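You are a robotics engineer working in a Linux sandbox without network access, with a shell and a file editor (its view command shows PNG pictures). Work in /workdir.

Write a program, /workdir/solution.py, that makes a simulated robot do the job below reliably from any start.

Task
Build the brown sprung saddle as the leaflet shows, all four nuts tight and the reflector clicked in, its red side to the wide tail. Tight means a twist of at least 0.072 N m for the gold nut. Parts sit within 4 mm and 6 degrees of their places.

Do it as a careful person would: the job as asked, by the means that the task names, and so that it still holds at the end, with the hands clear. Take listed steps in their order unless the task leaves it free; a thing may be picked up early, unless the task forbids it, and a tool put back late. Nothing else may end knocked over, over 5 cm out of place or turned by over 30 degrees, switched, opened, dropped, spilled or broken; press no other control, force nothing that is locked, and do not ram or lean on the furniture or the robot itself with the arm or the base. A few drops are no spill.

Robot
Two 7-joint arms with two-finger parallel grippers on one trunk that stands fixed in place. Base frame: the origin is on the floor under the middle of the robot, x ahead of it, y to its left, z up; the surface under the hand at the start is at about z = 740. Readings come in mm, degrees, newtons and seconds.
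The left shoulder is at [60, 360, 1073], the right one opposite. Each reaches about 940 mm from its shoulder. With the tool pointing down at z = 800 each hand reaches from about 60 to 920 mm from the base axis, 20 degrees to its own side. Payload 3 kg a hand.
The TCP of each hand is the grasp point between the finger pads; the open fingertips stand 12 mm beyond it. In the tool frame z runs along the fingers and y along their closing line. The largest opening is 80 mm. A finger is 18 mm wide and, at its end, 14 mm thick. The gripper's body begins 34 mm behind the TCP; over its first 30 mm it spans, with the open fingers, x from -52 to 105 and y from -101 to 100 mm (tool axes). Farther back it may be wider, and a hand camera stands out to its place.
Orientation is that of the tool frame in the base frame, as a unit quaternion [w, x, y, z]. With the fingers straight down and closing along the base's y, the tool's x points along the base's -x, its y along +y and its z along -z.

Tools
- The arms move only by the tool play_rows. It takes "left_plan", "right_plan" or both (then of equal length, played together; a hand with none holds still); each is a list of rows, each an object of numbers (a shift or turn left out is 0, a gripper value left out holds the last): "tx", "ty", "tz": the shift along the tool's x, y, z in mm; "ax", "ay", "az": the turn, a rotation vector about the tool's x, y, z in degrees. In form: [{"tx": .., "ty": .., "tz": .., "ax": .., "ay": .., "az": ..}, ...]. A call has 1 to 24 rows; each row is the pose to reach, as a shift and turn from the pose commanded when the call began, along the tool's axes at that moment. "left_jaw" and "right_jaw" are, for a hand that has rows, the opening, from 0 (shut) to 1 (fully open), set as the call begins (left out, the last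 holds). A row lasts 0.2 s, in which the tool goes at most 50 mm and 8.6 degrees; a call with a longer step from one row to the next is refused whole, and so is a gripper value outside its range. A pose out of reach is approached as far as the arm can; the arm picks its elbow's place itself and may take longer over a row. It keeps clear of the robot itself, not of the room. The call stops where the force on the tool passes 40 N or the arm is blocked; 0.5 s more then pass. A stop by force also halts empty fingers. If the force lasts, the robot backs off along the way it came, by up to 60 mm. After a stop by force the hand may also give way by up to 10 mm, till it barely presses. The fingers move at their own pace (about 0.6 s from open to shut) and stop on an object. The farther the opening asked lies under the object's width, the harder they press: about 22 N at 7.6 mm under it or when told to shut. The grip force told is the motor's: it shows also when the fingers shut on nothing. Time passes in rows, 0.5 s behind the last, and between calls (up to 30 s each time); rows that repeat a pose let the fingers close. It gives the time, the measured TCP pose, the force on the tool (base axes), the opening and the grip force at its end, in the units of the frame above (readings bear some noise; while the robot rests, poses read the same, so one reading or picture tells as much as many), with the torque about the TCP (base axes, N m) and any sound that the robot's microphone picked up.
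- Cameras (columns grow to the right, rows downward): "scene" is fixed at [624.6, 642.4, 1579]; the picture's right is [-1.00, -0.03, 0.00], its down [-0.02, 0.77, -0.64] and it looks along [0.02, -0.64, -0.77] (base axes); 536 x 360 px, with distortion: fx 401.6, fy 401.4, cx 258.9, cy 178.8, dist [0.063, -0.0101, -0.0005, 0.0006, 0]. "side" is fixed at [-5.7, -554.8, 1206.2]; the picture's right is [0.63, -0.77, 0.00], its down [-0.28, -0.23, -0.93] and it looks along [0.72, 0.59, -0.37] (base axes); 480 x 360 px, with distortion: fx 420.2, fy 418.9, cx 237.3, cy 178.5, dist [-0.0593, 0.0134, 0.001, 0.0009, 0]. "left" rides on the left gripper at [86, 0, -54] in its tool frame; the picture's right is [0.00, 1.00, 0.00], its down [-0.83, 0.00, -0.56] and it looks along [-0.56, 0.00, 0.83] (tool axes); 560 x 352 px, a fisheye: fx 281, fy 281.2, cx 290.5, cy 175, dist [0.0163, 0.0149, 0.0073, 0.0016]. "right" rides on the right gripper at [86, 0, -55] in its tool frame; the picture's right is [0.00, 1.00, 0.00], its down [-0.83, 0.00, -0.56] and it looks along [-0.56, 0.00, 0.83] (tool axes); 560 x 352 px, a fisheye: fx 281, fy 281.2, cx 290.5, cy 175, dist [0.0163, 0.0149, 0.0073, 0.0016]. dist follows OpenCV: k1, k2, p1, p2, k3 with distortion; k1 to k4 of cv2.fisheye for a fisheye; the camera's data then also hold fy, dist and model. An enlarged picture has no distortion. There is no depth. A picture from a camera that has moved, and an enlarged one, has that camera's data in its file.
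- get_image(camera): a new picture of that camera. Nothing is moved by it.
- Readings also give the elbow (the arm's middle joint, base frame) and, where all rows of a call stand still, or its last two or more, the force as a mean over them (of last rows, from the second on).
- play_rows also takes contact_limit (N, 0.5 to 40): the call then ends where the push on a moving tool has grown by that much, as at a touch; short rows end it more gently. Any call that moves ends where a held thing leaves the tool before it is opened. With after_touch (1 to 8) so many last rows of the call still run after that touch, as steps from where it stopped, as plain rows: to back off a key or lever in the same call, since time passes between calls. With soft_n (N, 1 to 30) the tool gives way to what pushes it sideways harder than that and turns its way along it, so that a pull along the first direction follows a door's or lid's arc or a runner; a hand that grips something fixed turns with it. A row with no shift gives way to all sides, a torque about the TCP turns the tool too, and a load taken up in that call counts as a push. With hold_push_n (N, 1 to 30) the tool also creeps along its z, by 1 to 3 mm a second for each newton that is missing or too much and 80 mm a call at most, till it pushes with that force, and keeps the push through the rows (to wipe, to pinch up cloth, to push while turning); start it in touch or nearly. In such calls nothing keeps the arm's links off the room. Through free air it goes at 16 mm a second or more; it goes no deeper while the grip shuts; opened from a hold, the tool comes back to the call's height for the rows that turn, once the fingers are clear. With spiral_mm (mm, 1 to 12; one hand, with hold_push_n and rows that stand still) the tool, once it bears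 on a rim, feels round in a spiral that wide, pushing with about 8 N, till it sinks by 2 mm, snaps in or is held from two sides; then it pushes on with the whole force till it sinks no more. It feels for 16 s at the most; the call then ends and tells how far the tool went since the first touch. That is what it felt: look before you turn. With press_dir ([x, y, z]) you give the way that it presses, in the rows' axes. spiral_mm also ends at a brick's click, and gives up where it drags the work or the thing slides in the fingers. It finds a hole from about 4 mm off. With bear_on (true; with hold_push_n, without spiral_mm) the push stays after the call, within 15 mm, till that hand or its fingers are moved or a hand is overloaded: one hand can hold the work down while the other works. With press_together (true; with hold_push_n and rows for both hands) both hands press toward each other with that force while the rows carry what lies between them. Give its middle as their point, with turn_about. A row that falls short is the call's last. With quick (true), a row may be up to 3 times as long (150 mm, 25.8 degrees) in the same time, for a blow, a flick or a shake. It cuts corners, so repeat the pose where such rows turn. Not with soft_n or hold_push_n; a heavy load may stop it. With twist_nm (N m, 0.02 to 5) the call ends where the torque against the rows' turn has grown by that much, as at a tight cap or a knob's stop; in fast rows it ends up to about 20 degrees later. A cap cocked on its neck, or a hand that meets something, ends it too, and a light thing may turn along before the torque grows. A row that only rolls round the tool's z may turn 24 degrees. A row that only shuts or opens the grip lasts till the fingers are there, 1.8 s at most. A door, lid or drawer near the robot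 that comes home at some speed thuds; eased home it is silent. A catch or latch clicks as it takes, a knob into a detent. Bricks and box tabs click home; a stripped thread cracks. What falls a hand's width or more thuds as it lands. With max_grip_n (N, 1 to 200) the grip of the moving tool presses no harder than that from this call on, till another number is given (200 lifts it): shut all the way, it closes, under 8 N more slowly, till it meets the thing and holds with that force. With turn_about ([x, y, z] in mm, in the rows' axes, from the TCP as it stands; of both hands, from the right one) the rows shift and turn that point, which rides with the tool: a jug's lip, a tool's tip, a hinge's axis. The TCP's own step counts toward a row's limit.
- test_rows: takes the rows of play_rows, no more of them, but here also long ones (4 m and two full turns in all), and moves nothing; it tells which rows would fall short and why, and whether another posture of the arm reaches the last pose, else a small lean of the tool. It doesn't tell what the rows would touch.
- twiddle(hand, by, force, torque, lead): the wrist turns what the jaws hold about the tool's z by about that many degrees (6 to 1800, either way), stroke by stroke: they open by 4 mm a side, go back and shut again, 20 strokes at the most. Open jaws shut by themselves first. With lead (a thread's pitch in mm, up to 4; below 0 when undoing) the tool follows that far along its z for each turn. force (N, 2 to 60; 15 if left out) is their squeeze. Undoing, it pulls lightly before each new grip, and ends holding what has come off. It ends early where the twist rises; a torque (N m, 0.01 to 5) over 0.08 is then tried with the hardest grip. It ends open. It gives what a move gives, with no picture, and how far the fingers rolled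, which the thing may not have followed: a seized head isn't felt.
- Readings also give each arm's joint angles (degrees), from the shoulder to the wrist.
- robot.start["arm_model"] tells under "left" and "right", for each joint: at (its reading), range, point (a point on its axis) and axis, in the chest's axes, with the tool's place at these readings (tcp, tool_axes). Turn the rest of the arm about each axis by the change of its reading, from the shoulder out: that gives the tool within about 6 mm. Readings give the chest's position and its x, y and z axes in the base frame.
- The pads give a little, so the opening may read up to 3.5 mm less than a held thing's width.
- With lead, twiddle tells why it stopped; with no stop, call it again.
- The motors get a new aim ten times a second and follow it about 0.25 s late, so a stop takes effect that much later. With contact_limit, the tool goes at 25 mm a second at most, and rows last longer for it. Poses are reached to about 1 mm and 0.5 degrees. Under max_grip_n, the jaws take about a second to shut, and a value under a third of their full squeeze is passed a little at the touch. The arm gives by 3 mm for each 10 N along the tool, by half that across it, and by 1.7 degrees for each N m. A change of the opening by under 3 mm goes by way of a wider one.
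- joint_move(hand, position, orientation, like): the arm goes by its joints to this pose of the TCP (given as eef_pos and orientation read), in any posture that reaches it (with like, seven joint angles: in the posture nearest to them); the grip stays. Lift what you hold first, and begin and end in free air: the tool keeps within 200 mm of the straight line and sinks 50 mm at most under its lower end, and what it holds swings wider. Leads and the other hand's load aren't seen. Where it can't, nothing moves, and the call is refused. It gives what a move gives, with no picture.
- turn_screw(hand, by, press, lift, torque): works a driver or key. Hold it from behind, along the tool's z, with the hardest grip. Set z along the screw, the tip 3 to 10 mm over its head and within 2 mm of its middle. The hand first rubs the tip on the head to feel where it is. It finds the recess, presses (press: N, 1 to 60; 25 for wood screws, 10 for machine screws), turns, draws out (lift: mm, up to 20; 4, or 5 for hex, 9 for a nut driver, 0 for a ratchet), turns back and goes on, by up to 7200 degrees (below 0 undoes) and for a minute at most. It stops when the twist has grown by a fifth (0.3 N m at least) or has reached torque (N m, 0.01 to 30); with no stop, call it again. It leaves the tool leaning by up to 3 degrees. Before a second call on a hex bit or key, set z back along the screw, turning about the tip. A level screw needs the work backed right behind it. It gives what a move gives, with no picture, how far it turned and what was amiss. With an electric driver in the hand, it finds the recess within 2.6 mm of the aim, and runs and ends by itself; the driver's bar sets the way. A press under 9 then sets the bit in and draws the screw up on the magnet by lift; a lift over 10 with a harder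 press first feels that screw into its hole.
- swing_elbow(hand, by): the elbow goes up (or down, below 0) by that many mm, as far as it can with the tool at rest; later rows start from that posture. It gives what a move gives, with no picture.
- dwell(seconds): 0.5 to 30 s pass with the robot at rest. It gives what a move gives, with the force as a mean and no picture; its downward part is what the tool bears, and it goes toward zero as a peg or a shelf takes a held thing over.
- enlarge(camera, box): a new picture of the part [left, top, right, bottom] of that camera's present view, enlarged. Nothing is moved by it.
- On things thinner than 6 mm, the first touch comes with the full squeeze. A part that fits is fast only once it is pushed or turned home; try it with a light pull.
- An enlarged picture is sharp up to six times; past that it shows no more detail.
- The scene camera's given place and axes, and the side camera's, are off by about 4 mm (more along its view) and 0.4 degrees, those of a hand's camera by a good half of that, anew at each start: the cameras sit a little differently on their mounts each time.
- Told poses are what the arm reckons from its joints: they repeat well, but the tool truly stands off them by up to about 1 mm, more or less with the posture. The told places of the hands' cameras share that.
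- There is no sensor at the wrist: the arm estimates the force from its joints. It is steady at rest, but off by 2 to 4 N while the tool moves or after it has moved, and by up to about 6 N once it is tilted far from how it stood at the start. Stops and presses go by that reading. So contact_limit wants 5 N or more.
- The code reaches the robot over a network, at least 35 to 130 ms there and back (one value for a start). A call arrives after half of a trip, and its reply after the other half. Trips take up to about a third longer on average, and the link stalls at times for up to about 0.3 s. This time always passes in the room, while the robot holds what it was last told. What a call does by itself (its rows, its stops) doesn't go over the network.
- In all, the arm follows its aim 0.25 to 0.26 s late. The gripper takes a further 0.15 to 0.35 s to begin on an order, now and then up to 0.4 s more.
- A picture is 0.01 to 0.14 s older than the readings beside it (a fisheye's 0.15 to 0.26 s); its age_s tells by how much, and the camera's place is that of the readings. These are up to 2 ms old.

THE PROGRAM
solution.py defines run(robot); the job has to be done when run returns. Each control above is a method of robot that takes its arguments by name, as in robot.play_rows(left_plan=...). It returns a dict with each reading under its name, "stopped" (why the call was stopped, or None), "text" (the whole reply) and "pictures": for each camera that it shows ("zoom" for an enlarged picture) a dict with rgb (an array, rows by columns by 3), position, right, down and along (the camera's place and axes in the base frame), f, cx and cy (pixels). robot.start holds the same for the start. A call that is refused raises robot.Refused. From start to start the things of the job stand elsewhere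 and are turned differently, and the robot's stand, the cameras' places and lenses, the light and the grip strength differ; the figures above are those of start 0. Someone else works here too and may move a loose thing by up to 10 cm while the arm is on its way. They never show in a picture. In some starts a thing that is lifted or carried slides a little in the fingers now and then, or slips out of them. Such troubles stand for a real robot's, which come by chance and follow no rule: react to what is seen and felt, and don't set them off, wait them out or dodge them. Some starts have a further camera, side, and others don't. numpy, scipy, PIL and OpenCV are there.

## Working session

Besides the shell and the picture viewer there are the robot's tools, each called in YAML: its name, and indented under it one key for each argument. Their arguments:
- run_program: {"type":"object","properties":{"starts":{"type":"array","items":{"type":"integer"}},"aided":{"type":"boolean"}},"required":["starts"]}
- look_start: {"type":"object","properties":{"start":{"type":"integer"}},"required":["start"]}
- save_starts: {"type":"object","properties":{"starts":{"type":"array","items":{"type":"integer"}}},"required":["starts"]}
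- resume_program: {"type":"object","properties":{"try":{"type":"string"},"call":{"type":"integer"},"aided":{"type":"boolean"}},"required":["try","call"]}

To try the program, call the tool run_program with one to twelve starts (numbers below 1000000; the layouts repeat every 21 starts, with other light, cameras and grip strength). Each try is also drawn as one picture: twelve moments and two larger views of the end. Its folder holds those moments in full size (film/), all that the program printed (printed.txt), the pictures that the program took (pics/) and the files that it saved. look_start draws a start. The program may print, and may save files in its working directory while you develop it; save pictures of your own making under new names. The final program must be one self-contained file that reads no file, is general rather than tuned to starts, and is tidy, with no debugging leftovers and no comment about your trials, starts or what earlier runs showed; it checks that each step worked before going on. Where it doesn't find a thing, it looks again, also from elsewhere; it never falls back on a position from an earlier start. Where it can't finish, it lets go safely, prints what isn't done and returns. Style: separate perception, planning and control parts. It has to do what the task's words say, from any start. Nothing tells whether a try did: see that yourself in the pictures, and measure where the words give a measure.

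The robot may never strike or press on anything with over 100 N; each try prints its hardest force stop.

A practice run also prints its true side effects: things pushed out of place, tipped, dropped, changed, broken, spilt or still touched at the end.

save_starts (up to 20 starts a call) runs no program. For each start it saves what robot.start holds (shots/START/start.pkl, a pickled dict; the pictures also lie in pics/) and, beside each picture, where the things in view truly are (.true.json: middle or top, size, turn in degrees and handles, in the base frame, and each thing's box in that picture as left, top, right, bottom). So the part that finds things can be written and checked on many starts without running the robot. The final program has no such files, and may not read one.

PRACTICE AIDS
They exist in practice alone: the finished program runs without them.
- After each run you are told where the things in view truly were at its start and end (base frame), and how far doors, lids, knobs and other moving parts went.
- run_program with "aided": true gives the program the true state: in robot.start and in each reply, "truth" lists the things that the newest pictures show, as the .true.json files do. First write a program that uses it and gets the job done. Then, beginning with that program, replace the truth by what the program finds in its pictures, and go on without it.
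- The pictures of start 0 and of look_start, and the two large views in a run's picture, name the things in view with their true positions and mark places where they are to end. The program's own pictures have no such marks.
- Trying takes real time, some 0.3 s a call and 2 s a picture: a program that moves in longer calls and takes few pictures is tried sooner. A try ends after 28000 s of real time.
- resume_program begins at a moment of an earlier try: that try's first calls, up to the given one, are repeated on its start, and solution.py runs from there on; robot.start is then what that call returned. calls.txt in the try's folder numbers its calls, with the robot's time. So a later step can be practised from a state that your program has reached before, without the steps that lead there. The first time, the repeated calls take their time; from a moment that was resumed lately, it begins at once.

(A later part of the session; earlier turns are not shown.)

```bash
cd /workdir; cat src/12_things.py src/24_scene.py
```

```text
# The saddle's frame lies on its white floor, with x toward the nose; the board's frame coincides with it at the start.
TABLE_TOP = 740.0  # in the base frame
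TABLE, BOARD, STUD_TOP, SOCKET = -90.0, -78.0, 67.0, -108.0
STUDS = [(-60.0, 55.0), (-60.0, -55.0), (58.0, 33.0), (58.0, -33.0)]
PITCH, THREAD_START, NUT_SEAT = 1.25, 70.6, 63.0  # a nut's middle when it meets its stud, and when it is home
HALF_OUTLINE = [(-145, 12), (-138, 42), (-120, 72), (-100, 90), (-60, 109), (-25, 115), (10, 110), (50, 96), (100, 72),
                (130, 52), (141, 34), (143, 12)]
OUTLINE = np.array([(x, -y, 0.0) for x, y in HALF_OUTLINE] + [(x, y, 0.0) for x, y in HALF_OUTLINE[::-1]])


def shell_shape(rim_kind=-1):
    """The saddle's body with its brown rim."""
    rim = OUTLINE - 10.5 * unit(np.cross(np.roll(OUTLINE, -1, 0) - np.roll(OUTLINE, 1, 0), UP))
    layers = [OUTLINE * share + z * UP for share, z in ((0.97, -2), (1.0, -18), (0.88, -50), (0.55, -75))]
    return Shape(6).body(np.vstack(layers)).wire(np.vstack([rim, rim[:1]]), 10.5, rim_kind)


def studs_shape():
    """What stands on the saddle's floor: the four studs on their bosses, and the reflector's socket."""
    shape = Shape(1.5)
    for stud, boss in zip(STUDS, (15.4, 15.4, 11.15, 11.15)):
        shape.body(lathe([(4, 8), (4, STUD_TOP - 1.6), (3, STUD_TOP)], 16, stud), ANY, keep=lambda m: m[2] > 9)
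        shape.body(lathe([(boss, 0), (boss, 4.1), (boss - 2.7, 8)], 24, stud), ANY, ANY, keep=lambda m: m[2] > 4)
    shape.body(block((SOCKET - 7.2, SOCKET + 7.2), (-16.3, 16.3), (0, 10)), ANY, ANY, keep=lambda m: m[2] > 9)
    return shape.line(block((SOCKET - 4.35, SOCKET + 4.35), (-13.3, 13.3), (10,))[[0, 2, 3, 1]], UP, DARK)


def board_shape():
    """The work board with its jig posts, pegs and rests."""
    shape = Shape(6).body(block((-160, 160), (-360, 360), (TABLE, BOARD)))
    for side in (1, -1):
        for x, y in ((-115, 90), (65, 104)):
            shape.body(lathe([(8, BOARD), (8, -16)], 12, (x, side * y)))
    for x0, x1 in ((3, 34), (123, 150)):
        shape.body(block((x0, x1), (165, 326), (BOARD, BOARD + 9)))
    for peg in ((-41, 186), (-41, 260), (-50, -185), (-50, -250)):
        shape.body(lathe([(8, BOARD), (8, BOARD + 6)], 12, peg))
    for post in itertools.product((10, 62), (-190, -245)):
        shape.body(lathe([(5, BOARD), (5, BOARD + 12)], 12, post))
    return shape.body(block((115, 134), (-233, -197), (BOARD, BOARD + 9)))


def leaflet_shape():
    """The leaflet on its stand; the frame lies on the table under the middle of its lower edge."""
    sheet = np.array([(0, 211, 9), (0, -211, 9), (150, -211, 269), (150, 211, 269)], float)
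    stand = np.vstack([sheet + (0.5, 0, 0), sheet * (1, 1, 0) + (0.5, 0, 0)])
    return Shape(12).body(stand).line(sheet, unit((-260, 0, 150)), BRIGHT)


def spring_shape(radius):
    turns = np.linspace(-2.5, 2.5, 141)
    heights = np.interp(turns, [-2.5, -1.73, 1.73, 2.5], [-21.4, -18.4, 18.4, 21.4])
    angles = 2 * np.pi * (turns + 2.5)
    return Shape(4).wire(np.c_[radius * np.cos(angles), radius * np.sin(angles), heights], 2.25)


def cap_shape(radius, spigot):
    shape = Shape(1.5).body(lathe([(radius, -1.4), (radius, 5.1), (radius - 0.9, 6)]), YELLOW, ANY)
    shape.body(lathe([(spigot, -6), (spigot, -1.4)]), ANY, ANY, keep=lambda m: m[2] < -2)
    return shape.line(ring(4.5, 6, 20), UP).line(ring(4.5, -6, 20)[::-1], -UP)


def nut_shape():
    """The flanged nut, with a pair of flats facing along y."""
    shape = Shape(0.8).body(lathe([(8.7, -4), (8.7, -3.33), (6.5, -2.2)], 24), YELLOW)
    shape.body(np.vstack([ring(13.1 / np.sqrt(3), z, 6) for z in (-3.5, 3.6)]), YELLOW, ANY)
    return shape.line(ring(4.2, 3.6, 20), UP).line(ring(4.2, -4, 20)[::-1], -UP)


def rail_shape():
    shape = Shape(2.0).wire([(59, -21, 0), (59, 21, 0)], 2.8, DARK)
    for side in (1, -1):
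        for eye in ((-59, 55 * side), (59, 33 * side)):
            loop = ring(8.2, 0, 20, eye)
            shape.wire(np.vstack([loop, loop[:1]]), 2.8, DARK)
        for run in ([(-62.5, 43.5, 0), (-69.8, 20, 0), (-69.8, 0, 0)],
                    [(-51.1, 46, 0.4), (-43.5, 37.2, 0.9), (-26.8, 21.4, 11.7), (28.3, 21.4, 11.7), (43.1, 24, 0.8)]):
            shape.wire(np.array(run) * (1, side, 1), 2.8, DARK)
    return shape


def reflector_shape():
    """The reflector, tab down, with its red side toward -x."""
    shape = Shape(1.2).body(np.vstack([around(c, 2.5) for c in block((-2.7, 2.7), (-25.3, 25.3), (-5.4, 17.5))]), DARK)
    tab = [block((-3.3, 3.3), (-12.6, 12.6), (-18.8, -7.9)), block((-2.1, 2.1), (-11.4, 11.4), (-20,))]
    shape.body(np.vstack(tab), DARK)
    return shape.line(block((-6,), (25.7, -25.7), (-6.6, 18))[[0, 2, 3, 1]], np.array([-1.0, 0, 0]), RED)


SHELL, RIM, STUDS_SHAPE, WORK_BOARD, LEAFLET = shell_shape(), shell_shape(RED), studs_shape(), board_shape(), leaflet_shape()

# The hand, in the tool's frame.
FINGERTIP, WIDEST = 12.0, 80.0
FINGERS_BOX, SURVEY_BOX = (140, 220, 440, 352), (100, 0, 480, 270)  # parts of the hand camera's picture
MOUNT = pose((85.7, 0, -54.6), np.array([[0, -0.8268, -0.5625], [1, 0, 0], [0, -0.5625, 0.8268]]))
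PALM = [np.vstack([block((-17, 17), (-103, 103), (-34,)), block((-32, 32), (-103, 103), (-110,))]),
        np.vstack([block((-52, -27), (-16, 16), (z,)) for z in (-42, -82)]),
        np.vstack([block((72, 108), (-13, 13), (-43,)), block((25, 108), (-13, 13), (-100,))])]


def finger_blocks(inner, outer):
    """The space that a finger sweeps between two openings, as the pad's and the shank's eight corners."""
    near, far = inner / 2, outer / 2
    return (np.vstack([block((-9, 9), (near, far + 14), (z,)) for z in (FINGERTIP, -7)]),
            np.vstack([block((-10, 10), (near + 4, far + 19), (-7,)), block((-11, 11), (near + 8, far + 27), (-38,))]))


@functools.lru_cache(maxsize=None)
def hand_shape(opening):
    """What the hand hides from its own camera."""
    shape = Shape(5).body(PALM[0] + (3, 0, 1))
    for side, corners in itertools.product((1, -1), finger_blocks(opening, opening)):
        shape.body(np.vstack([corners + c for c in block((-1, 1.5), (-0.5, 2), (-1.5, 1))]) * (1, side, 1))
    return shape


def pads_shape(opening):
    """The dark pads' outline as the camera sees it, about the camera's place."""
    shape = Shape(0.5)
    runs = [((10.07, 1.5, 8.81), (10.07, 7.5, 8.81)), ((10.19, 8.13, 6.51), (10.86, 8.03, -6.55)),
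            ((10.89, 6.69, -6.81), (-5.84, 6.72, -6.77)), ((-5.84, 6.2, -6.77), (-5.84, 1.0, -6.77))]
    for side, run in itertools.product((1, -1), runs):
        ends = (np.array(run) + (0, opening / 2, 0)) * (1, side, 1) - MOUNT[:3, 3]
        shape.line(ends[::-side], np.array([0.6, 0, -0.8]), DARK, closed=False)
    return shape


def grip_pose(turn, lean, height, past=0.0, aside=0.0):
    """The tool's pose in a part's frame: it closes across the part's axis, its tips reaching past that height on it."""
    if past == 0:  # a leaning pad's low corner is kept from sinking far
        aside = np.clip(aside + lean / 8, -5, 5)
    return spin(turn) @ pose((0, 0, height), (0, lean, 0)) @ DOWN @ pose((aside, 0, past - FINGERTIP))


def grips(width, turns, leans, holds, lean_cost=0.1):
    """The ways to grip a part, as (pose, width, cost); a hold is (height, past, aside, cost)."""
    holds = [(grip_pose(0, lean, *hold), cost + min(abs(lean), 45) * lean_cost)
             for lean, (*hold, cost) in itertools.product(leans, holds)]
    return [(spin(turn) @ grip, width, cost) for turn in turns for grip, cost in holds]


def both_ways(*angles):
    return (0, *angles, *(-a for a in angles))


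class Kind:
    """A sort of loose part: how it looks, how it comes to rest, how it is gripped and where it belongs."""

    turns = None  # for a part that may sit at any turn about its axis: at how many turns its grips are listed
    wobble, whirl = 6, 0  # how far, in tilt and in turn, it may lie off a guess
    echoes = [pose()]  # small moves after which many of its edges lie on edges again
    faintest, doubtful, sure = 0.2, 0.25, 0.45  # the least score on a chart and support to count; a close view's good support
    skews = ()  # turns of the hand against a grip that the closing fingers take out by turning the part
    steepest = 0.28  # how far from level the fingers may close on it, as a sine
    stands = (0,)  # in which of its rests it may be put down for a new grip
    presses, overshoot, slack = (12, 12), 2.5, 2.5  # the forces that seat it, how far to aim below, how high it may stay

    def __init__(self, name, shape, radius, rests, holds, seats, bulk=None):
        self.name, self.shape, self.bulk, self.radius = name, shape, bulk or shape, radius
        self.rests = [pose((0, 0, height), turn) for turn, height in rests]
        self.grips, self.widths, self.costs = (np.array(column) for column in zip(*holds))
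        self.seats = [pose(seat) for seat in seats]

    def variants(self, rest):
        """Turns of the part that leave its top view as it is, but not its edges."""
        return [pose()]

    def aliases(self, at):
        """The poses that stand for the same lie of the part."""
        return [at]

    def landmarks(self, seat):
        """Points on the saddle that a view must take in for lining the part up with its seat."""
        return around(np.r_[seat[:2, 3], STUD_TOP - 10], 20)


class Spring(Kind):
    look, entry, turns, whirl, faintest, doubtful = SHINY, STUD_TOP, 36, 15, 0.1, 0.35
    echoes = [pose((0, 0, rise), (0, 0, turn)) for rise in both_ways(4.5) for turn in both_ways(45)]
    skews, stands, slack = [(roll, 0, 0) for roll in both_ways(8, 15)[1:]], (0, 1), 3.5

    def __init__(self, name, radius, studs):
        holds = grips(2 * radius, range(0, 360, 10), both_ways(10, 20, 30, 38, 45, 52, 64, 77, 90),
                      [(13, 9.5, 0, 0), (2, 6, 0, 1), (16, 6, 0, 2)])
        super().__init__(name, spring_shape(radius - 2.45), radius, [((0, 0, 0), 23), ((0, 90, 0), radius)], holds,
                         [(x, y, 23) for x, y in studs], Shape(5).body(lathe([(radius, -23), (radius, 23)], 16)))

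    def variants(self, rest):
        return [spin(turn) for turn in range(0, 360, 90)]

    def aliases(self, at):
        return sorted([at, at @ pose(turn=(180, 0, 0))], key=lambda T: -T[2, 2])

    def landmarks(self, seat):
        return np.vstack([super().landmarks(seat), around(np.r_[seat[:2, 3], 5], 20)])


class Cap(Kind):
    look, entry, turns, wobble, faintest = YELLOW, 26, 36, 18, 0.25
    steepest = 0.45
    echoes = [pose((0, 0, 2.3), (0, 0, turn)) @ tipped(flip + tilt) @ pose((0, 0, -2.3)) for flip in (0, 180)
              for turn, tilt in [(0, 0)] + [(turn, 20) for turn in range(0, 360, 90)]]

    def __init__(self, name, radius, spigot, studs):
        holds = [(height, 0, aside, cost + abs(aside) / 4) for height, cost in ((-1.2, 0), (1, 1.5)) for aside in both_ways(4)]
        super().__init__(name, cap_shape(radius, spigot), radius, [((0, 0, 0), 6), ((0, 180, 0), 6)],
                         grips(2 * radius, range(0, 360, 10), both_ways(7, 14, 21, 28, 35, 42), holds),
                         [(x, y, 47) for x, y in studs])


class Rail(Kind):
    look, entry, wobble, whirl = DARK, 14, 2, 5

    def __init__(self):
        super().__init__("rail frame", rail_shape(), 70, [((0, 0, 0), 3), ((180, 0, 0), 14)],
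                         grips(48.6, (0, 180), both_ways(10, 20, 30), [(11.7, 14, 0, 0), (11.7, 8, 0, 1)]), [(-1, 0, 56)])

    def landmarks(self, seat):
        return np.vstack([around(np.r_[stud, STUD_TOP - 10], 14) for stud in STUDS])


class Nut(Kind):
    look, entry, turns, wobble, whirl, faintest, sure = YELLOW, 8, 24, 3, 15, 0.08, 0.4
    echoes = [spin(turn) @ tipped(flip) for turn in (0, 20, 40) for flip in (0, 180)]
    presses, overshoot, slack = (8, 8), 5.0, 2.0

    def __init__(self):
        holds = []
        for turn in range(0, 360, 15):
            off_flats = abs(wrapped(turn, 60))
            width, cost = 13.0 * np.cos(np.radians(30 - off_flats)) / np.cos(np.radians(30)), 7 * (off_flats > 0)
            holds += grips(width, [turn], both_ways(7, 14, 21, 28, 35, 42), [(-1.5, 0, 0, cost), (0.5, 0, 0, cost + 4)], 0.25)
        super().__init__("nut", nut_shape(), 8.7, [((0, 0, 0), 4), ((0, 180, 0), 4)], holds, [(x, y, NUT_SEAT) for x, y in STUDS])

    def variants(self, rest):
        return [spin(0), spin(30)]


class Reflector(Kind):
    look, entry, whirl, sure = DARK, 10, 12, 0.5
    echoes = [pose((x, y, z)) for x, y, z in np.vstack([np.zeros(3), 4 * np.eye(3), -4 * np.eye(3)])]
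    skews, stands = [(roll, 0, yaw) for roll in both_ways(8, 15, 21, 26, 31) for yaw in both_ways(14, 22, 30)][1:], (0, 1)
    presses, overshoot, slack = (18, 24), 9.0, 1.5

    def __init__(self):
        leans = both_ways(10, 20, 30, 38, 45, 52)
        shallow = [(height, past, aside, cost) for height, past, cost in ((8, 1, 1.5), (13, 3, 3)) for aside in (5, -5)]
        holds = (grips(55.6, (0, 180), leans, [(9, 9, 0, 0), (13, 5, 0, 1.5)] + shallow)
                 + grips(55.6, (0, 180), both_ways(64, 77, 90, 103, 116, 128)[1:], [(6, 2.5, 0, 0)] + shallow[:2])
                 + grips(11.5, (90, 270), leans, [(9, 9, 0, 3), (14, 5, 0, 4)])
                 + [(shifted(grip, (0, end, 0)), width, cost) for end in (-26, 26)
                    for grip, width, cost in grips(11.5, (90, 270), both_ways(*range(5, 46, 5)), [(15, 2, 0, 7)])])
        super().__init__("reflector", reflector_shape(), 22, [((0, 0, 0), 20), ((0, 90, 0), 5.5), ((0, -90, 0), 6)], holds,
                         [(SOCKET, 0, 20)])
        self.steepest = np.minimum(0.55, 15.6 / self.widths)

    def variants(self, rest):
        return [spin(0), spin(180)] if rest == 0 else [pose(turn=(turn, 0, 0)) for turn in range(0, 360, 90)]

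    def landmarks(self, seat):
        return around(np.r_[SOCKET, 0, 5], 25)


WIDE_SPRING, SLIM_SPRING = Spring("wide spring", 21.4, STUDS[:2]), Spring("slim spring", 17.0, STUDS[2:])
LARGE_CAP, SMALL_CAP = Cap("large cap", 21.4, 14.0, STUDS[:2]), Cap("small cap", 17.0, 10.2, STUDS[2:])
RAIL, NUT, REFLECTOR = Rail(), Nut(), Reflector()
KINDS = [WIDE_SPRING, SLIM_SPRING, LARGE_CAP, SMALL_CAP, RAIL, NUT, REFLECTOR]  # in the leaflet's order


def disc(radius):
    return cv2.getStructuringElement(cv2.MORPH_ELLIPSE, (2 * radius + 1, 2 * radius + 1))


class Relief:
    """A height map with a cell for each square millimetre."""

    def __init__(self, corner, heights):
        self.corner, self.heights = np.round(corner[:2]), heights.astype(np.float32)
        self._grown = {0: self.heights}

    def with_things(self, things):
        relief = Relief(self.corner, self.heights)
        for shape, at in things:
            for planes, corners in shape.bodies:
                relief._paint_body(planes @ inverse(at), carry(at, corners))
            for centre, radius in zip(carry(at, shape.wires[:, :3]), shape.wires[:, 6]):
                cells, x, y = relief._patch(centre - radius, centre + radius)
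                inside = radius ** 2 - (x - centre[0]) ** 2 - (y - centre[1]) ** 2
                np.maximum(cells, centre[2] + np.sqrt(np.abs(inside)), out=cells, where=inside > 0)
        return relief

    def _patch(self, low, high):
        i0, j0 = np.clip(np.ceil(low[:2] - self.corner).astype(int), 0, self.heights.shape)
        i1, j1 = np.clip(np.floor(high[:2] - self.corner).astype(int) + 1, 0, self.heights.shape)
        return self.heights[i0:i1, j0:j1], self.corner[0] + np.arange(i0, i1)[:, None], self.corner[1] + np.arange(j0, j1)

    def _paint_body(self, planes, corners):
        cells, x, y = self._patch(corners.min(0), corners.max(0))
        top, bottom = np.full(cells.shape, np.inf), np.full(cells.shape, -np.inf)
        for a, b, c, d in planes:
            z = -(a * x + b * y + d) / (c if abs(c) > 1e-4 else 1e-4)
            top, bottom = (np.minimum(top, z), bottom) if c >= -1e-4 else (top, np.maximum(bottom, z))
        np.maximum(cells, top, out=cells, where=top >= bottom, casting="unsafe")

    def under(self, points, within=0):
        """The greatest height within a distance of each point."""
        if within not in self._grown:
            kernel = disc(within) if within < 12 else np.ones((2 * within - 3,) * 2, np.uint8)
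            self._grown[within] = cv2.dilate(self.heights, kernel)
        i, j = (np.clip(np.rint(points[..., k] - self.corner[k]), 0, self.heights.shape[k] - 1).astype(np.int32)
                for k in (0, 1))
        return self._grown[within][i, j]


class Part:
    """A part at a pose, with how well the pictures bear that out."""

    def __init__(self, kind, at, support=1.0):
        self.kind, self.at, self.support = kind, at, support
        self.close = False  # whether it has been seen from close by


class Scene:
    """What is known of the work place."""

    def __init__(self, saddle, leaflet):
        self.board, self.saddle, self.leaflet = saddle, saddle, leaflet
        self.loose = []  # parts in the base frame
        self.fitted = []  # parts in the saddle's frame
        self.decoys = []  # what seemed to be parts from afar, but not from close by
        table = Relief(saddle[:2, 3] - (400, 600), np.full((900, 1200), saddle[2, 3] + TABLE))
        self.ground = table.with_things([(Shape(5).body(WORK_BOARD.bodies[0][1]), saddle), (SHELL, saddle)])
        self.fixtures = self.ground.with_things([(WORK_BOARD, saddle)])

    def furniture(self):
        return [(WORK_BOARD, self.board), (SHELL, self.saddle)] + [(LEAFLET, self.leaflet)] * (self.leaflet is not None)

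    def is_credible(self, part):
        """Whether a loose part is borne out nearly as well as the best ones of its kind, as many as there can be."""
        best = sorted((other.support for other in self.loose if other.kind is part.kind), reverse=True)[:self.missing(part.kind)]
        return bool(best) and part.support >= 0.75 * best[-1]

    def parts(self, *without):
        return ([(part.kind.bulk, part.at) for part in self.loose if part not in without and self.is_credible(part)]
                + [(part.kind.bulk, self.saddle @ part.at) for part in self.fitted if part not in without])

    def relief(self, *without):
        return self.fixtures.with_things(self.furniture()[2:] + [(STUDS_SHAPE, self.saddle)] + self.parts(*without))

    def relief_for(self, seat):
        """The relief for setting a part on a seat: a cap's own spring is no wider than the cap, and so not in the way."""
        return self.relief(*(part for part in self.fitted if isinstance(part.kind, Spring) and distance(part.at, seat) < 25))

    def screens(self, *without):
        """What may stand between a camera and a part."""
        return self.furniture()[1:] + self.parts(*without)

    def on(self, kind, seat):
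        """The part of this kind that has been put on a seat, or None."""
        return next((part for part in self.fitted if part.kind is kind and distance(part.at, seat) < 15), None)

    def at_place_of(self, part):
        """The loose parts that cannot be where they are thought to be if this one is where it is."""
        return [old for old in self.loose if distance(old.at, part.at) < 0.6 * (old.kind.radius + part.kind.radius)
                and RAIL not in {old.kind} ^ {part.kind}]

    def take_in(self, found):
        """Notes parts that have just been seen, in place of what was thought to lie there."""
        for part in found:
            there = self.at_place_of(part)
            if part.close or not any(old.close and old.support > part.support for old in there):
                part.close |= any(old.close and old.kind is part.kind and old.support > old.kind.sure for old in there)
                self.loose = [old for old in self.loose if old not in there] + [part]

    def fallen(self, part):
        """A guess at where a part has gone that fell from its pose."""
        return Part(part.kind, pose((*part.at[:2, 3], self.ground.under(part.at[:3, 3]))) @ part.kind.rests[0], 0.0)

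    def has_too_many(self, kind):
        return sum(part.kind is kind for part in self.loose) > self.missing(kind)

    def missing(self, kind):
        """How many of a kind are not on the saddle yet."""
        return len(kind.seats) - sum(part.kind is kind for part in self.fitted)
```

```bash
cd /workdir; cat src/42_crew.py src/44_job.py
```

```text
class Crew:
    """Gets the two arms about, one at a time, and keeps the scene up to date with what they see."""

    def __init__(self, robot):
        self.robot = robot
        self.arms = [Arm(robot, "left"), Arm(robot, "right")]
        self.scene = None
        self.shunned = []  # tool poses that have come to nothing
        self.surveys = 0

    def _go(self, arm, goal, opening=None, rest=0):
        for attempt in range(3):
            if arm.is_wound_up() and (attempt or not arm.held):
                arm.unwind()
            corners = plan_route(arm, goal, self.scene.relief()) if self.scene else [goal]
            if arm.follow(corners, opening, rest):
                return
        self.shunned.append(goal)
        raise Trouble(f"the {arm.name} arm could not get to its place")

    def travel(self, arm, goal, opening=None, rest=0):
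        for other in self.arms:
            if other is not arm:
                self.park(other)
        arm.parked = False
        self._go(arm, goal, opening, rest)

    def park(self, arm):
        if not arm.parked:
            self._go(arm, arm.reach.parking, None if arm.held else WIDEST)
            arm.parked = True

    def withdraw(self, arm):
        """Lifts the hand clear of everything, gently at first."""
        rise = lacking(arm, arm.aim, self.scene.relief())[0]
        if rise > 0:
            top = arm.reach.pulled_in(raised(arm.aim, rise + 1))
            arm.play([raised(arm.aim, min(rise, step)) for step in (2, 6, 12, 20, 32)] + arm.reach.path(
                raised(arm.aim, min(rise, 32)), top, 25))

    def views_of(self, target, radius, preferred=None):
        """Two close views of a place."""
        relief = self.scene.relief()
        plans = {arm: plan_vantage(arm, target, radius, relief, self.shunned) for arm in self.arms}
        arm = min(plans, key=lambda arm: plans[arm][1] + arm.parked + 4 * (arm is not preferred))
        if plans[arm][1] >= NEVER:
            raise Trouble("no hand can look there")
        views = []
        for tool in plans[arm][0]:
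            self.travel(arm, tool, WIDEST, rest=2)
            views.append(arm.look(around(target, radius)))
        return views

    def views_over(self, arm, tool, rise, points):
        """Two views of some points and of the fingers, from over a tool pose and to both sides of it."""
        sides = sorted((tool @ pose((0, aside, 0)) for aside in (-25, 25)), key=lambda T: distance(T, arm.aim))
        rise = max(rise, lacking(arm, sides + [tool], self.scene.relief()).max() + 0.5)
        views = []
        for side in sides:
            self.travel(arm, arm.reach.pulled_in(raised(side, rise)), None if arm.held else WIDEST, rest=2)
            held = carry(arm.aim @ arm.held.at, arm.held.kind.bulk.corners()) if arm.held else points
            views.append(arm.look(np.vstack([points, held + 6, held - 6])))
        return views

    def find_work(self):
        """Finds the saddle and the leaflet, and learns how the hands' cameras sit."""
        views = [View(told(picture), picture) for picture in self.robot.start["pictures"].values()]
        fixed = [name for name in self.robot.start["pictures"] if name not in ("left", "right")]
        for arm in self.arms:
            self.park(arm)
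        pictures = [self.robot.get_image(camera=name)["pictures"][name] for name in fixed]
        room = [View(told(picture), picture) for picture in pictures]
        saddle = find_saddle(views + room, TABLE_TOP)
        for arm, place in itertools.product(self.arms, ((400, 200, 1200), (550, 100, 1200))):
            if saddle is None:
                self.travel(arm, pose(np.multiply(place, (1, arm.reach.side, 1))) @ DOWN, rest=2)
                views.append(arm.look(box=SURVEY_BOX))
                saddle = find_saddle(views[-2:], TABLE_TOP)
        if saddle is None:
            raise Trouble("the saddle is not to be seen")
        self.scene = Scene(saddle, find_leaflet(room, saddle))
        views = self._sweep()
        for shift, rise, turn in ((6, 3, 2), (12, 6, 6), (12, 6, 6)):
            fit = fit_saddle(self.scene, self.views_of(saddle[:3, 3] + (-20, 0, 35), 105), shift, rise, turn)
            if fit.support > 0.3:
                self.scene = Scene(fit.at, self.scene.leaflet if self.scene.leaflet is not None else find_leaflet(views, fit.at))
                return self._chart(views)
            self.shunned += [arm.aim for arm in self.arms]
        raise Trouble("the saddle's studs are not to be seen")

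    def _sweep(self):
        views = []
        for arm in sorted(self.arms, key=lambda arm: arm.parked):
            for tool in survey_poses(arm.reach, self.scene.board, self.surveys):
                self.travel(arm, aloft(arm, tool, self.scene.relief()), WIDEST, rest=2)
                if arm.mount is MOUNT:
                    arm.calibrate()
                views.append(arm.look(box=SURVEY_BOX))
        self.surveys += 1
        return views

    def _chart(self, views):
        scene = self.scene
        scene.take_in(spot_parts(scene, views, scene.board[:3, 3] + (20, 0, 0), (280, 470), decoys=scene.decoys))

    def survey(self):
        """Looks over the whole work place for loose parts."""
        self._chart(self._sweep())

    def inspect(self, part, arm):
        """Looks closely at where a part is thought to be; returns the parts that lie there now."""
        scene, place = self.scene, part.at[:3, 3]
        radius = part.kind.radius + (35 if part.support else 90)
        views = self.views_of(place, radius, arm)
        scene.loose.remove(part)
        found = spot_parts(scene, views, place, (radius + 30, radius + 30), [refit(part, views, scene.screens())])
        near = [other for other in found if distance(other.at, part.at) < radius - other.kind.radius]
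        close = [polished(other, views, scene.screens(*scene.at_place_of(other))) for other in near]
        for other in close:
            other.close = True
        scene.take_in([other for other in found if other not in near] + close)
        if part.support and not part.close and not scene.at_place_of(part):
            scene.decoys.append(part)
        return [other for other in close if other in scene.loose]


class Builder(Crew):
    """Carries the leaflet's steps out."""

    def install(self, kind, seat):
        """Gets a part of this kind onto its seat, trying anew when something goes wrong; tells whether it did."""
        for _ in range(8):
            try:
                self.recover()
                part = self.scene.on(kind, seat) or self.bring(kind, seat)
                if kind is NUT:
                    self.tighten(part)
                return True
            except (Trouble, self.robot.Refused) as trouble:
                print(f"{kind.name}: {trouble}")
                if isinstance(trouble, Slip):
                    self.scene.loose.append(self.scene.fallen(trouble.part))
        return False

    def recover(self):
        """Leaves both hands empty and clear of everything."""
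        for arm in self.arms:
            self.withdraw(arm)
            if arm.held:
                self.put_down(arm, spare_places(self.scene, arm.held.kind, self.scene.relief()))

    def bring(self, kind, seat):
        for _ in range(3):
            part, pick = self.choose(kind, seat)
            self.pick_up(part, pick)
            if pick.spare is None:
                return self.set_on(pick.arm, seat)
            self.put_down(pick.arm, [pick.spare])
        raise Trouble("no grip suits its seat")

    def choose(self, kind, seat):
        """A loose part of this kind that has just been seen closely, and the way to pick it up."""
        scene, first_survey, stuck = self.scene, self.surveys, []
        for _ in range(16):
            least = kind.sure if self.surveys < first_survey + 2 else kind.doubtful
            lead, arm = self.likeliest(kind, seat, least, stuck)
            if lead is not None:
                seen = [part for part in self.inspect(lead, arm) if part.kind is kind and part.support > least]
                for part in sorted(seen, key=lambda part: -part.support):
                    pick = plan_pick(self.arms, scene, part, seat, self.shunned)
                    if pick:
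                        return part, pick
                stuck += [part for part in seen if not self.drag(part)]
            elif self.surveys < first_survey + 3:
                self.survey()
            else:
                break
        scene.decoys.clear()
        raise Trouble("none is to be found where a hand can take it")

    def likeliest(self, kind, seat, least, stuck):
        """The loose part that is most worth a close look in the search for a kind, and the arm that might take it."""
        leads = [(2 * NEVER, None, None)]
        for part in self.scene.loose:
            if part.kind is kind and (part.support > least or not part.close) and part not in stuck:
                pick = plan_pick(self.arms, self.scene, part, seat, self.shunned)
                leads.append((min(pick.cost if pick else NEVER, 12) - 40 * (part.support or kind.sure), part, pick and pick.arm))
            elif part.kind.look == kind.look and not part.close and self.scene.has_too_many(part.kind):
                leads.append((NEVER + part.support, part, None))
        return min(leads, key=lambda lead: lead[0])[1:]

    def drag(self, part):
        """Slides a part toward a place where it can be gripped; tells whether there was a way to try that."""
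        scene, drag = self.scene, plan_drag(self.arms, self.scene, part, self.shunned)
        if drag is None:
            return False
        arm = drag.arm
        self.shunned.append(drag.tool)
        self.travel(arm, arm.reach.pulled_in(aloft(arm, drag.tool, scene.relief())), drag.opening, rest=4)
        arm.follow([raised(drag.tool, arm.aim[2, 3] - drag.tool[2, 3])])
        start = raised(drag.tool, 4 * drag.hooked)
        if arm.ease(start) or arm.ease(start):
            if drag.hooked:
                arm.ease(raised(drag.tool, -5), 7)
                start = raised(drag.tool, min(arm.at[2, 3] - drag.tool[2, 3] - 1.5, 0))
            arm.play([start] + arm.reach.path(start, shifted(start, drag.shift), 5), contact_limit=25)
            part.at = shifted(part.at, (arm.at - start)[:3, 3] * (0.8, 0.8, 0))
        part.support, part.close = 0.0, False
        self.withdraw(arm)
        return True

    def pick_up(self, part, pick):
        arm, kind, scene = pick.arm, part.kind, self.scene
        self.travel(arm, arm.reach.pulled_in(aloft(arm, pick.tool, scene.relief())), WIDEST, rest=2)
        view = arm.look(around(pick.at[:3, 3], kind.radius + 15))
        now = fit_part(kind, pick.at, [view], scene.screens(part), (1.5, 1.5, 0.3), 1, 1.5)
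        if now.support < min(0.7 * part.support, 1.4 * kind.doubtful):
            part.support, part.close = 0.0, False
            raise Trouble("it is no longer where it was")
        tool = shifted(pick.tool, (now.at - pick.at)[:3, 3])
        arm.play([raised(tool, arm.aim[2, 3] - tool[2, 3])], pick.opening)
        if not arm.ease(tool):
            arm.ease(tool)
        if arm.at[2, 3] > tool[2, 3] + 2:
            self.shunned.append(tool)
            raise Trouble("the fingers met something on their way down")
        arm.set_jaws(0)
        if not gripped(arm.width, pick.width):
            arm.set_jaws(pick.opening)
            self.shunned.append(tool)
            raise Trouble("the fingers did not close on it as they should")
        scene.loose.remove(part)
        arm.held = Part(kind, inverse(pick.grip))
        self.withdraw(arm)

    def let_go(self, arm):
        """Takes the push off the held part, opens the fingers and lifts them away; returns where the part was left."""
        at, arm.held = arm.at @ arm.held.at, None
        arm.play([raised(arm.aim, max(0.0, arm.at[2, 3] - arm.aim[2, 3]))], arm.width + GAPE - 1)
        return at

    def put_down(self, arm, places):
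        """Sets the held part down at the first of the places that suits, or else as it is held."""
        kind, relief = arm.held.kind, self.scene.relief()
        turns = ((place, plan_setting(arm, place, relief, any_turn)) for any_turn in (kind.turns, True) for place in places)
        place = next((place @ turn for place, turn in turns if turn is not None), None)
        if place is None:
            place = pose(places[0][:3, 3] if places else self.scene.fallen(Part(kind, arm.aim)).at[:3, 3],
                         (arm.aim @ arm.held.at)[:3, :3])
        tool = place @ inverse(arm.held.at)
        self.travel(arm, aloft(arm, tool, relief))
        if not arm.ease(raised(tool, -4)):
            arm.ease(raised(tool, -4))
        self.scene.loose.append(Part(kind, self.let_go(arm)))
        self.withdraw(arm)

    def line_up(self, arm, seat):
        """Looks at the held part and its seat together; returns the tool's pose that brings the one onto the other."""
        scene, kind = self.scene, arm.held.kind
        for _ in range(3):
            turn = plan_setting(arm, scene.saddle @ seat, scene.relief_for(seat), kind.turns, FIRST_STROKE if kind is NUT else 0)
            if turn is None:
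                break
            planned = scene.saddle @ seat @ turn @ inverse(arm.held.at)
            views = self.views_over(arm, planned, kind.entry + CRUISE, carry(scene.saddle, kind.landmarks(seat)))
            arm.held = fit_held(arm.held, [arm.own(view) for view in views])
            fit = fit_saddle(scene, views, 1.5, 0.7, 0.5)
            if fit.support > 0.25:
                scene.saddle = fit.at
            tool = seating_pose(arm.held, planned, scene.saddle @ seat)
            if (fit.support > 0.25 and arm.held.support > kind.doubtful and distance(tool, planned) < 6
                    and twist_between(tool, planned) < 6):
                return tool
        raise Trouble("it cannot be lined up with its seat")

    def set_on(self, arm, seat):
        """Lowers the held part onto its seat and leaves it there."""
        scene, kind = self.scene, arm.held.kind
        goal = pose((*seat[:2, 3], THREAD_START)) if kind is NUT else seat
        for _ in range(4):
            tool = self.line_up(arm, goal)
            arm.follow([raised(tool, arm.aim[2, 3] - tool[2, 3])])
            if self.lower(arm, tool):
                break
            arm.ease(raised(arm.aim, tool[2, 3] + kind.entry + 3 - arm.aim[2, 3]), 20)
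            self.withdraw(arm)
        else:
            raise Trouble("it does not go down onto its seat")
        if kind is NUT:
            return self.start_thread(arm, goal)
        part = Part(kind, inverse(scene.saddle) @ self.let_go(arm))
        scene.fitted.append(part)
        self.withdraw(arm)
        return self.confirm(arm, part, seat)

    @staticmethod
    def lower(arm, tool):
        """Presses the held part down to where the tool's pose puts it; tells whether it came there."""
        kind = arm.held.kind
        for force in kind.presses:
            arm.ease(raised(tool, -kind.overshoot), force)
            if arm.at[2, 3] - tool[2, 3] < kind.slack or "snap" in arm.heard:
                return True
        return False

    def confirm(self, arm, part, seat):
        """Makes sure that a part which has been let go sits on its seat."""
        scene, kind = self.scene, part.kind
        scene.fitted.remove(part)
        place = scene.saddle @ part.at
        arm.follow([arm.aim], WIDEST)
        seen = fit_part(kind, place, [arm.look(around(place[:3, 3], kind.radius + 15))], scene.screens(), (1, 1, 1.5), 1.5, 3)
        if not is_seated(seen, scene.saddle @ seat):
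            scene.fitted.append(part)
            views = self.views_of(place[:3, 3], kind.radius + 40, arm)
            scene.fitted.remove(part)
            scene.saddle = fit_saddle(scene, views, 1.5, 0.7, 0.5).at
            seen = max((fit_part(kind, raised(place, rise), views, scene.screens(), (2, 2, 3), 6, 10)
                        for rise in range(0, int(kind.entry) + 1, 7)), key=lambda part: part.support)
        if not is_seated(seen, scene.saddle @ seat):
            scene.loose.append(seen if seen.support > kind.doubtful else scene.fallen(seen))
            raise Trouble("it does not sit on its seat")
        part.at = seat
        scene.fitted.append(part)
        return part

    def start_thread(self, arm, goal):
        """Gives the held nut, which touches its stud, a first stroke and lets go of it."""
        scene = self.scene
        axis = arm.aim @ arm.held.at
        turn = spin(heading((inverse(scene.saddle) @ axis)[:3, 0]))
        arm.play([raised(arm.aim, -0.7)])
        turned = arm.screw(pose(axis[:3, 3]), FIRST_STROKE, 8, PITCH)
        nut = Part(NUT, goal @ turn @ screwed(turned), arm.held.support)
        self.let_go(arm)
        scene.fitted.append(nut)
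        self.withdraw(arm)
        return nut

    def tighten(self, nut):
        """Runs a nut down its stud until a fresh grip can hardly turn it any more."""
        scene = self.scene
        for _ in range(12):
            strokes = plan_strokes(self.arms, scene, nut, self.shunned)
            if strokes is None:
                raise Trouble("no hand can turn it")
            arm, place = strokes.arm, scene.saddle @ nut.at
            views = self.views_over(arm, place @ strokes.grip, 0, around(place[:3, 3], 22))
            seen = fit_part(NUT, place, views, scene.screens(nut), (1.5, 1.5, 0.8), 0.3, 6)
            if seen.support < 0.8 * NUT.doubtful:
                scene.fitted.remove(nut)
                scene.loose.append(scene.fallen(seen))
                raise Trouble("it has not stayed on its stud")
            off = (seen.at - place)[:3, 3]
            scene.saddle = shifted(scene.saddle, off * (1, 1, 0))
            nut.at = pose(nut.at[:3, 3] + UP * off[2] * (abs(off[2]) > 1.2)) @ spin(heading((inverse(scene.saddle) @ seen.at)[:3, 0]))
            turned, stopped = self.run_strokes(nut, strokes, pose(seen.at[:3, 3]) @ spin(heading(seen.at[:3, 0])))
            if stopped and turned < 20:
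                if nut.at[2, 3] < NUT_SEAT + 1.2:
                    return
                self.shunned.append(place @ strokes.grip)
        raise Trouble("it does not come tight")

    def run_strokes(self, nut, strokes, axis):
        """One run of strokes on a nut; tells how far it turned, and whether its twist stopped the hand."""
        arm, start, turned, stopped = strokes.arm, axis @ strokes.grip, 0.0, False
        brisk = 18 if strokes.upright else 8
        arm.follow([raised(start, arm.aim[2, 3] - start[2, 3])], NUT_GAPE + 2)
        if arm.ease(start) or arm.ease(start):
            while not stopped and turned < strokes.total:
                if turned and arm.screw(axis, -strokes.sweep, brisk, opening=NUT_GAPE) != -strokes.sweep:
                    break
                arm.set_jaws(0)
                if not gripped(arm.width, NUT.widths[0]):
                    break
                left = nut.at[2, 3] - NUT_SEAT
                step, twist = (4, 0.2) if left < 0.1 else (7.5, 0.2) if left < 0.9 else (brisk, 0.35)
                got = arm.screw(axis, strokes.sweep, step, PITCH, twist_nm=twist)
                nut.at = nut.at @ screwed(got)
                turned, stopped = turned + got, got < strokes.sweep
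            arm.set_jaws(NUT_GAPE)
        if not turned and not stopped:
            self.shunned.append(start)
        self.withdraw(arm)
        return turned, stopped

    def finish(self):
        """Lets go of whatever is still held, and takes both hands clear."""
        for step in [self.recover] * (self.scene is not None) + [functools.partial(self.park, arm) for arm in self.arms]:
            try:
                step()
            except (Trouble, self.robot.Refused) as trouble:
                print(f"clearing the hands: {trouble}")


def run(robot):
    builder = Builder(robot)
    steps = [(kind, seat) for kind in KINDS for seat in kind.seats]
    try:
        builder.find_work()
        while steps and builder.install(*steps[0]):
            steps.pop(0)
    except (Trouble, robot.Refused) as trouble:
        print(trouble)
    builder.finish()
    print("Not done: " + ", ".join(kind.name for kind, _ in steps) if steps else "The saddle is built.")
```

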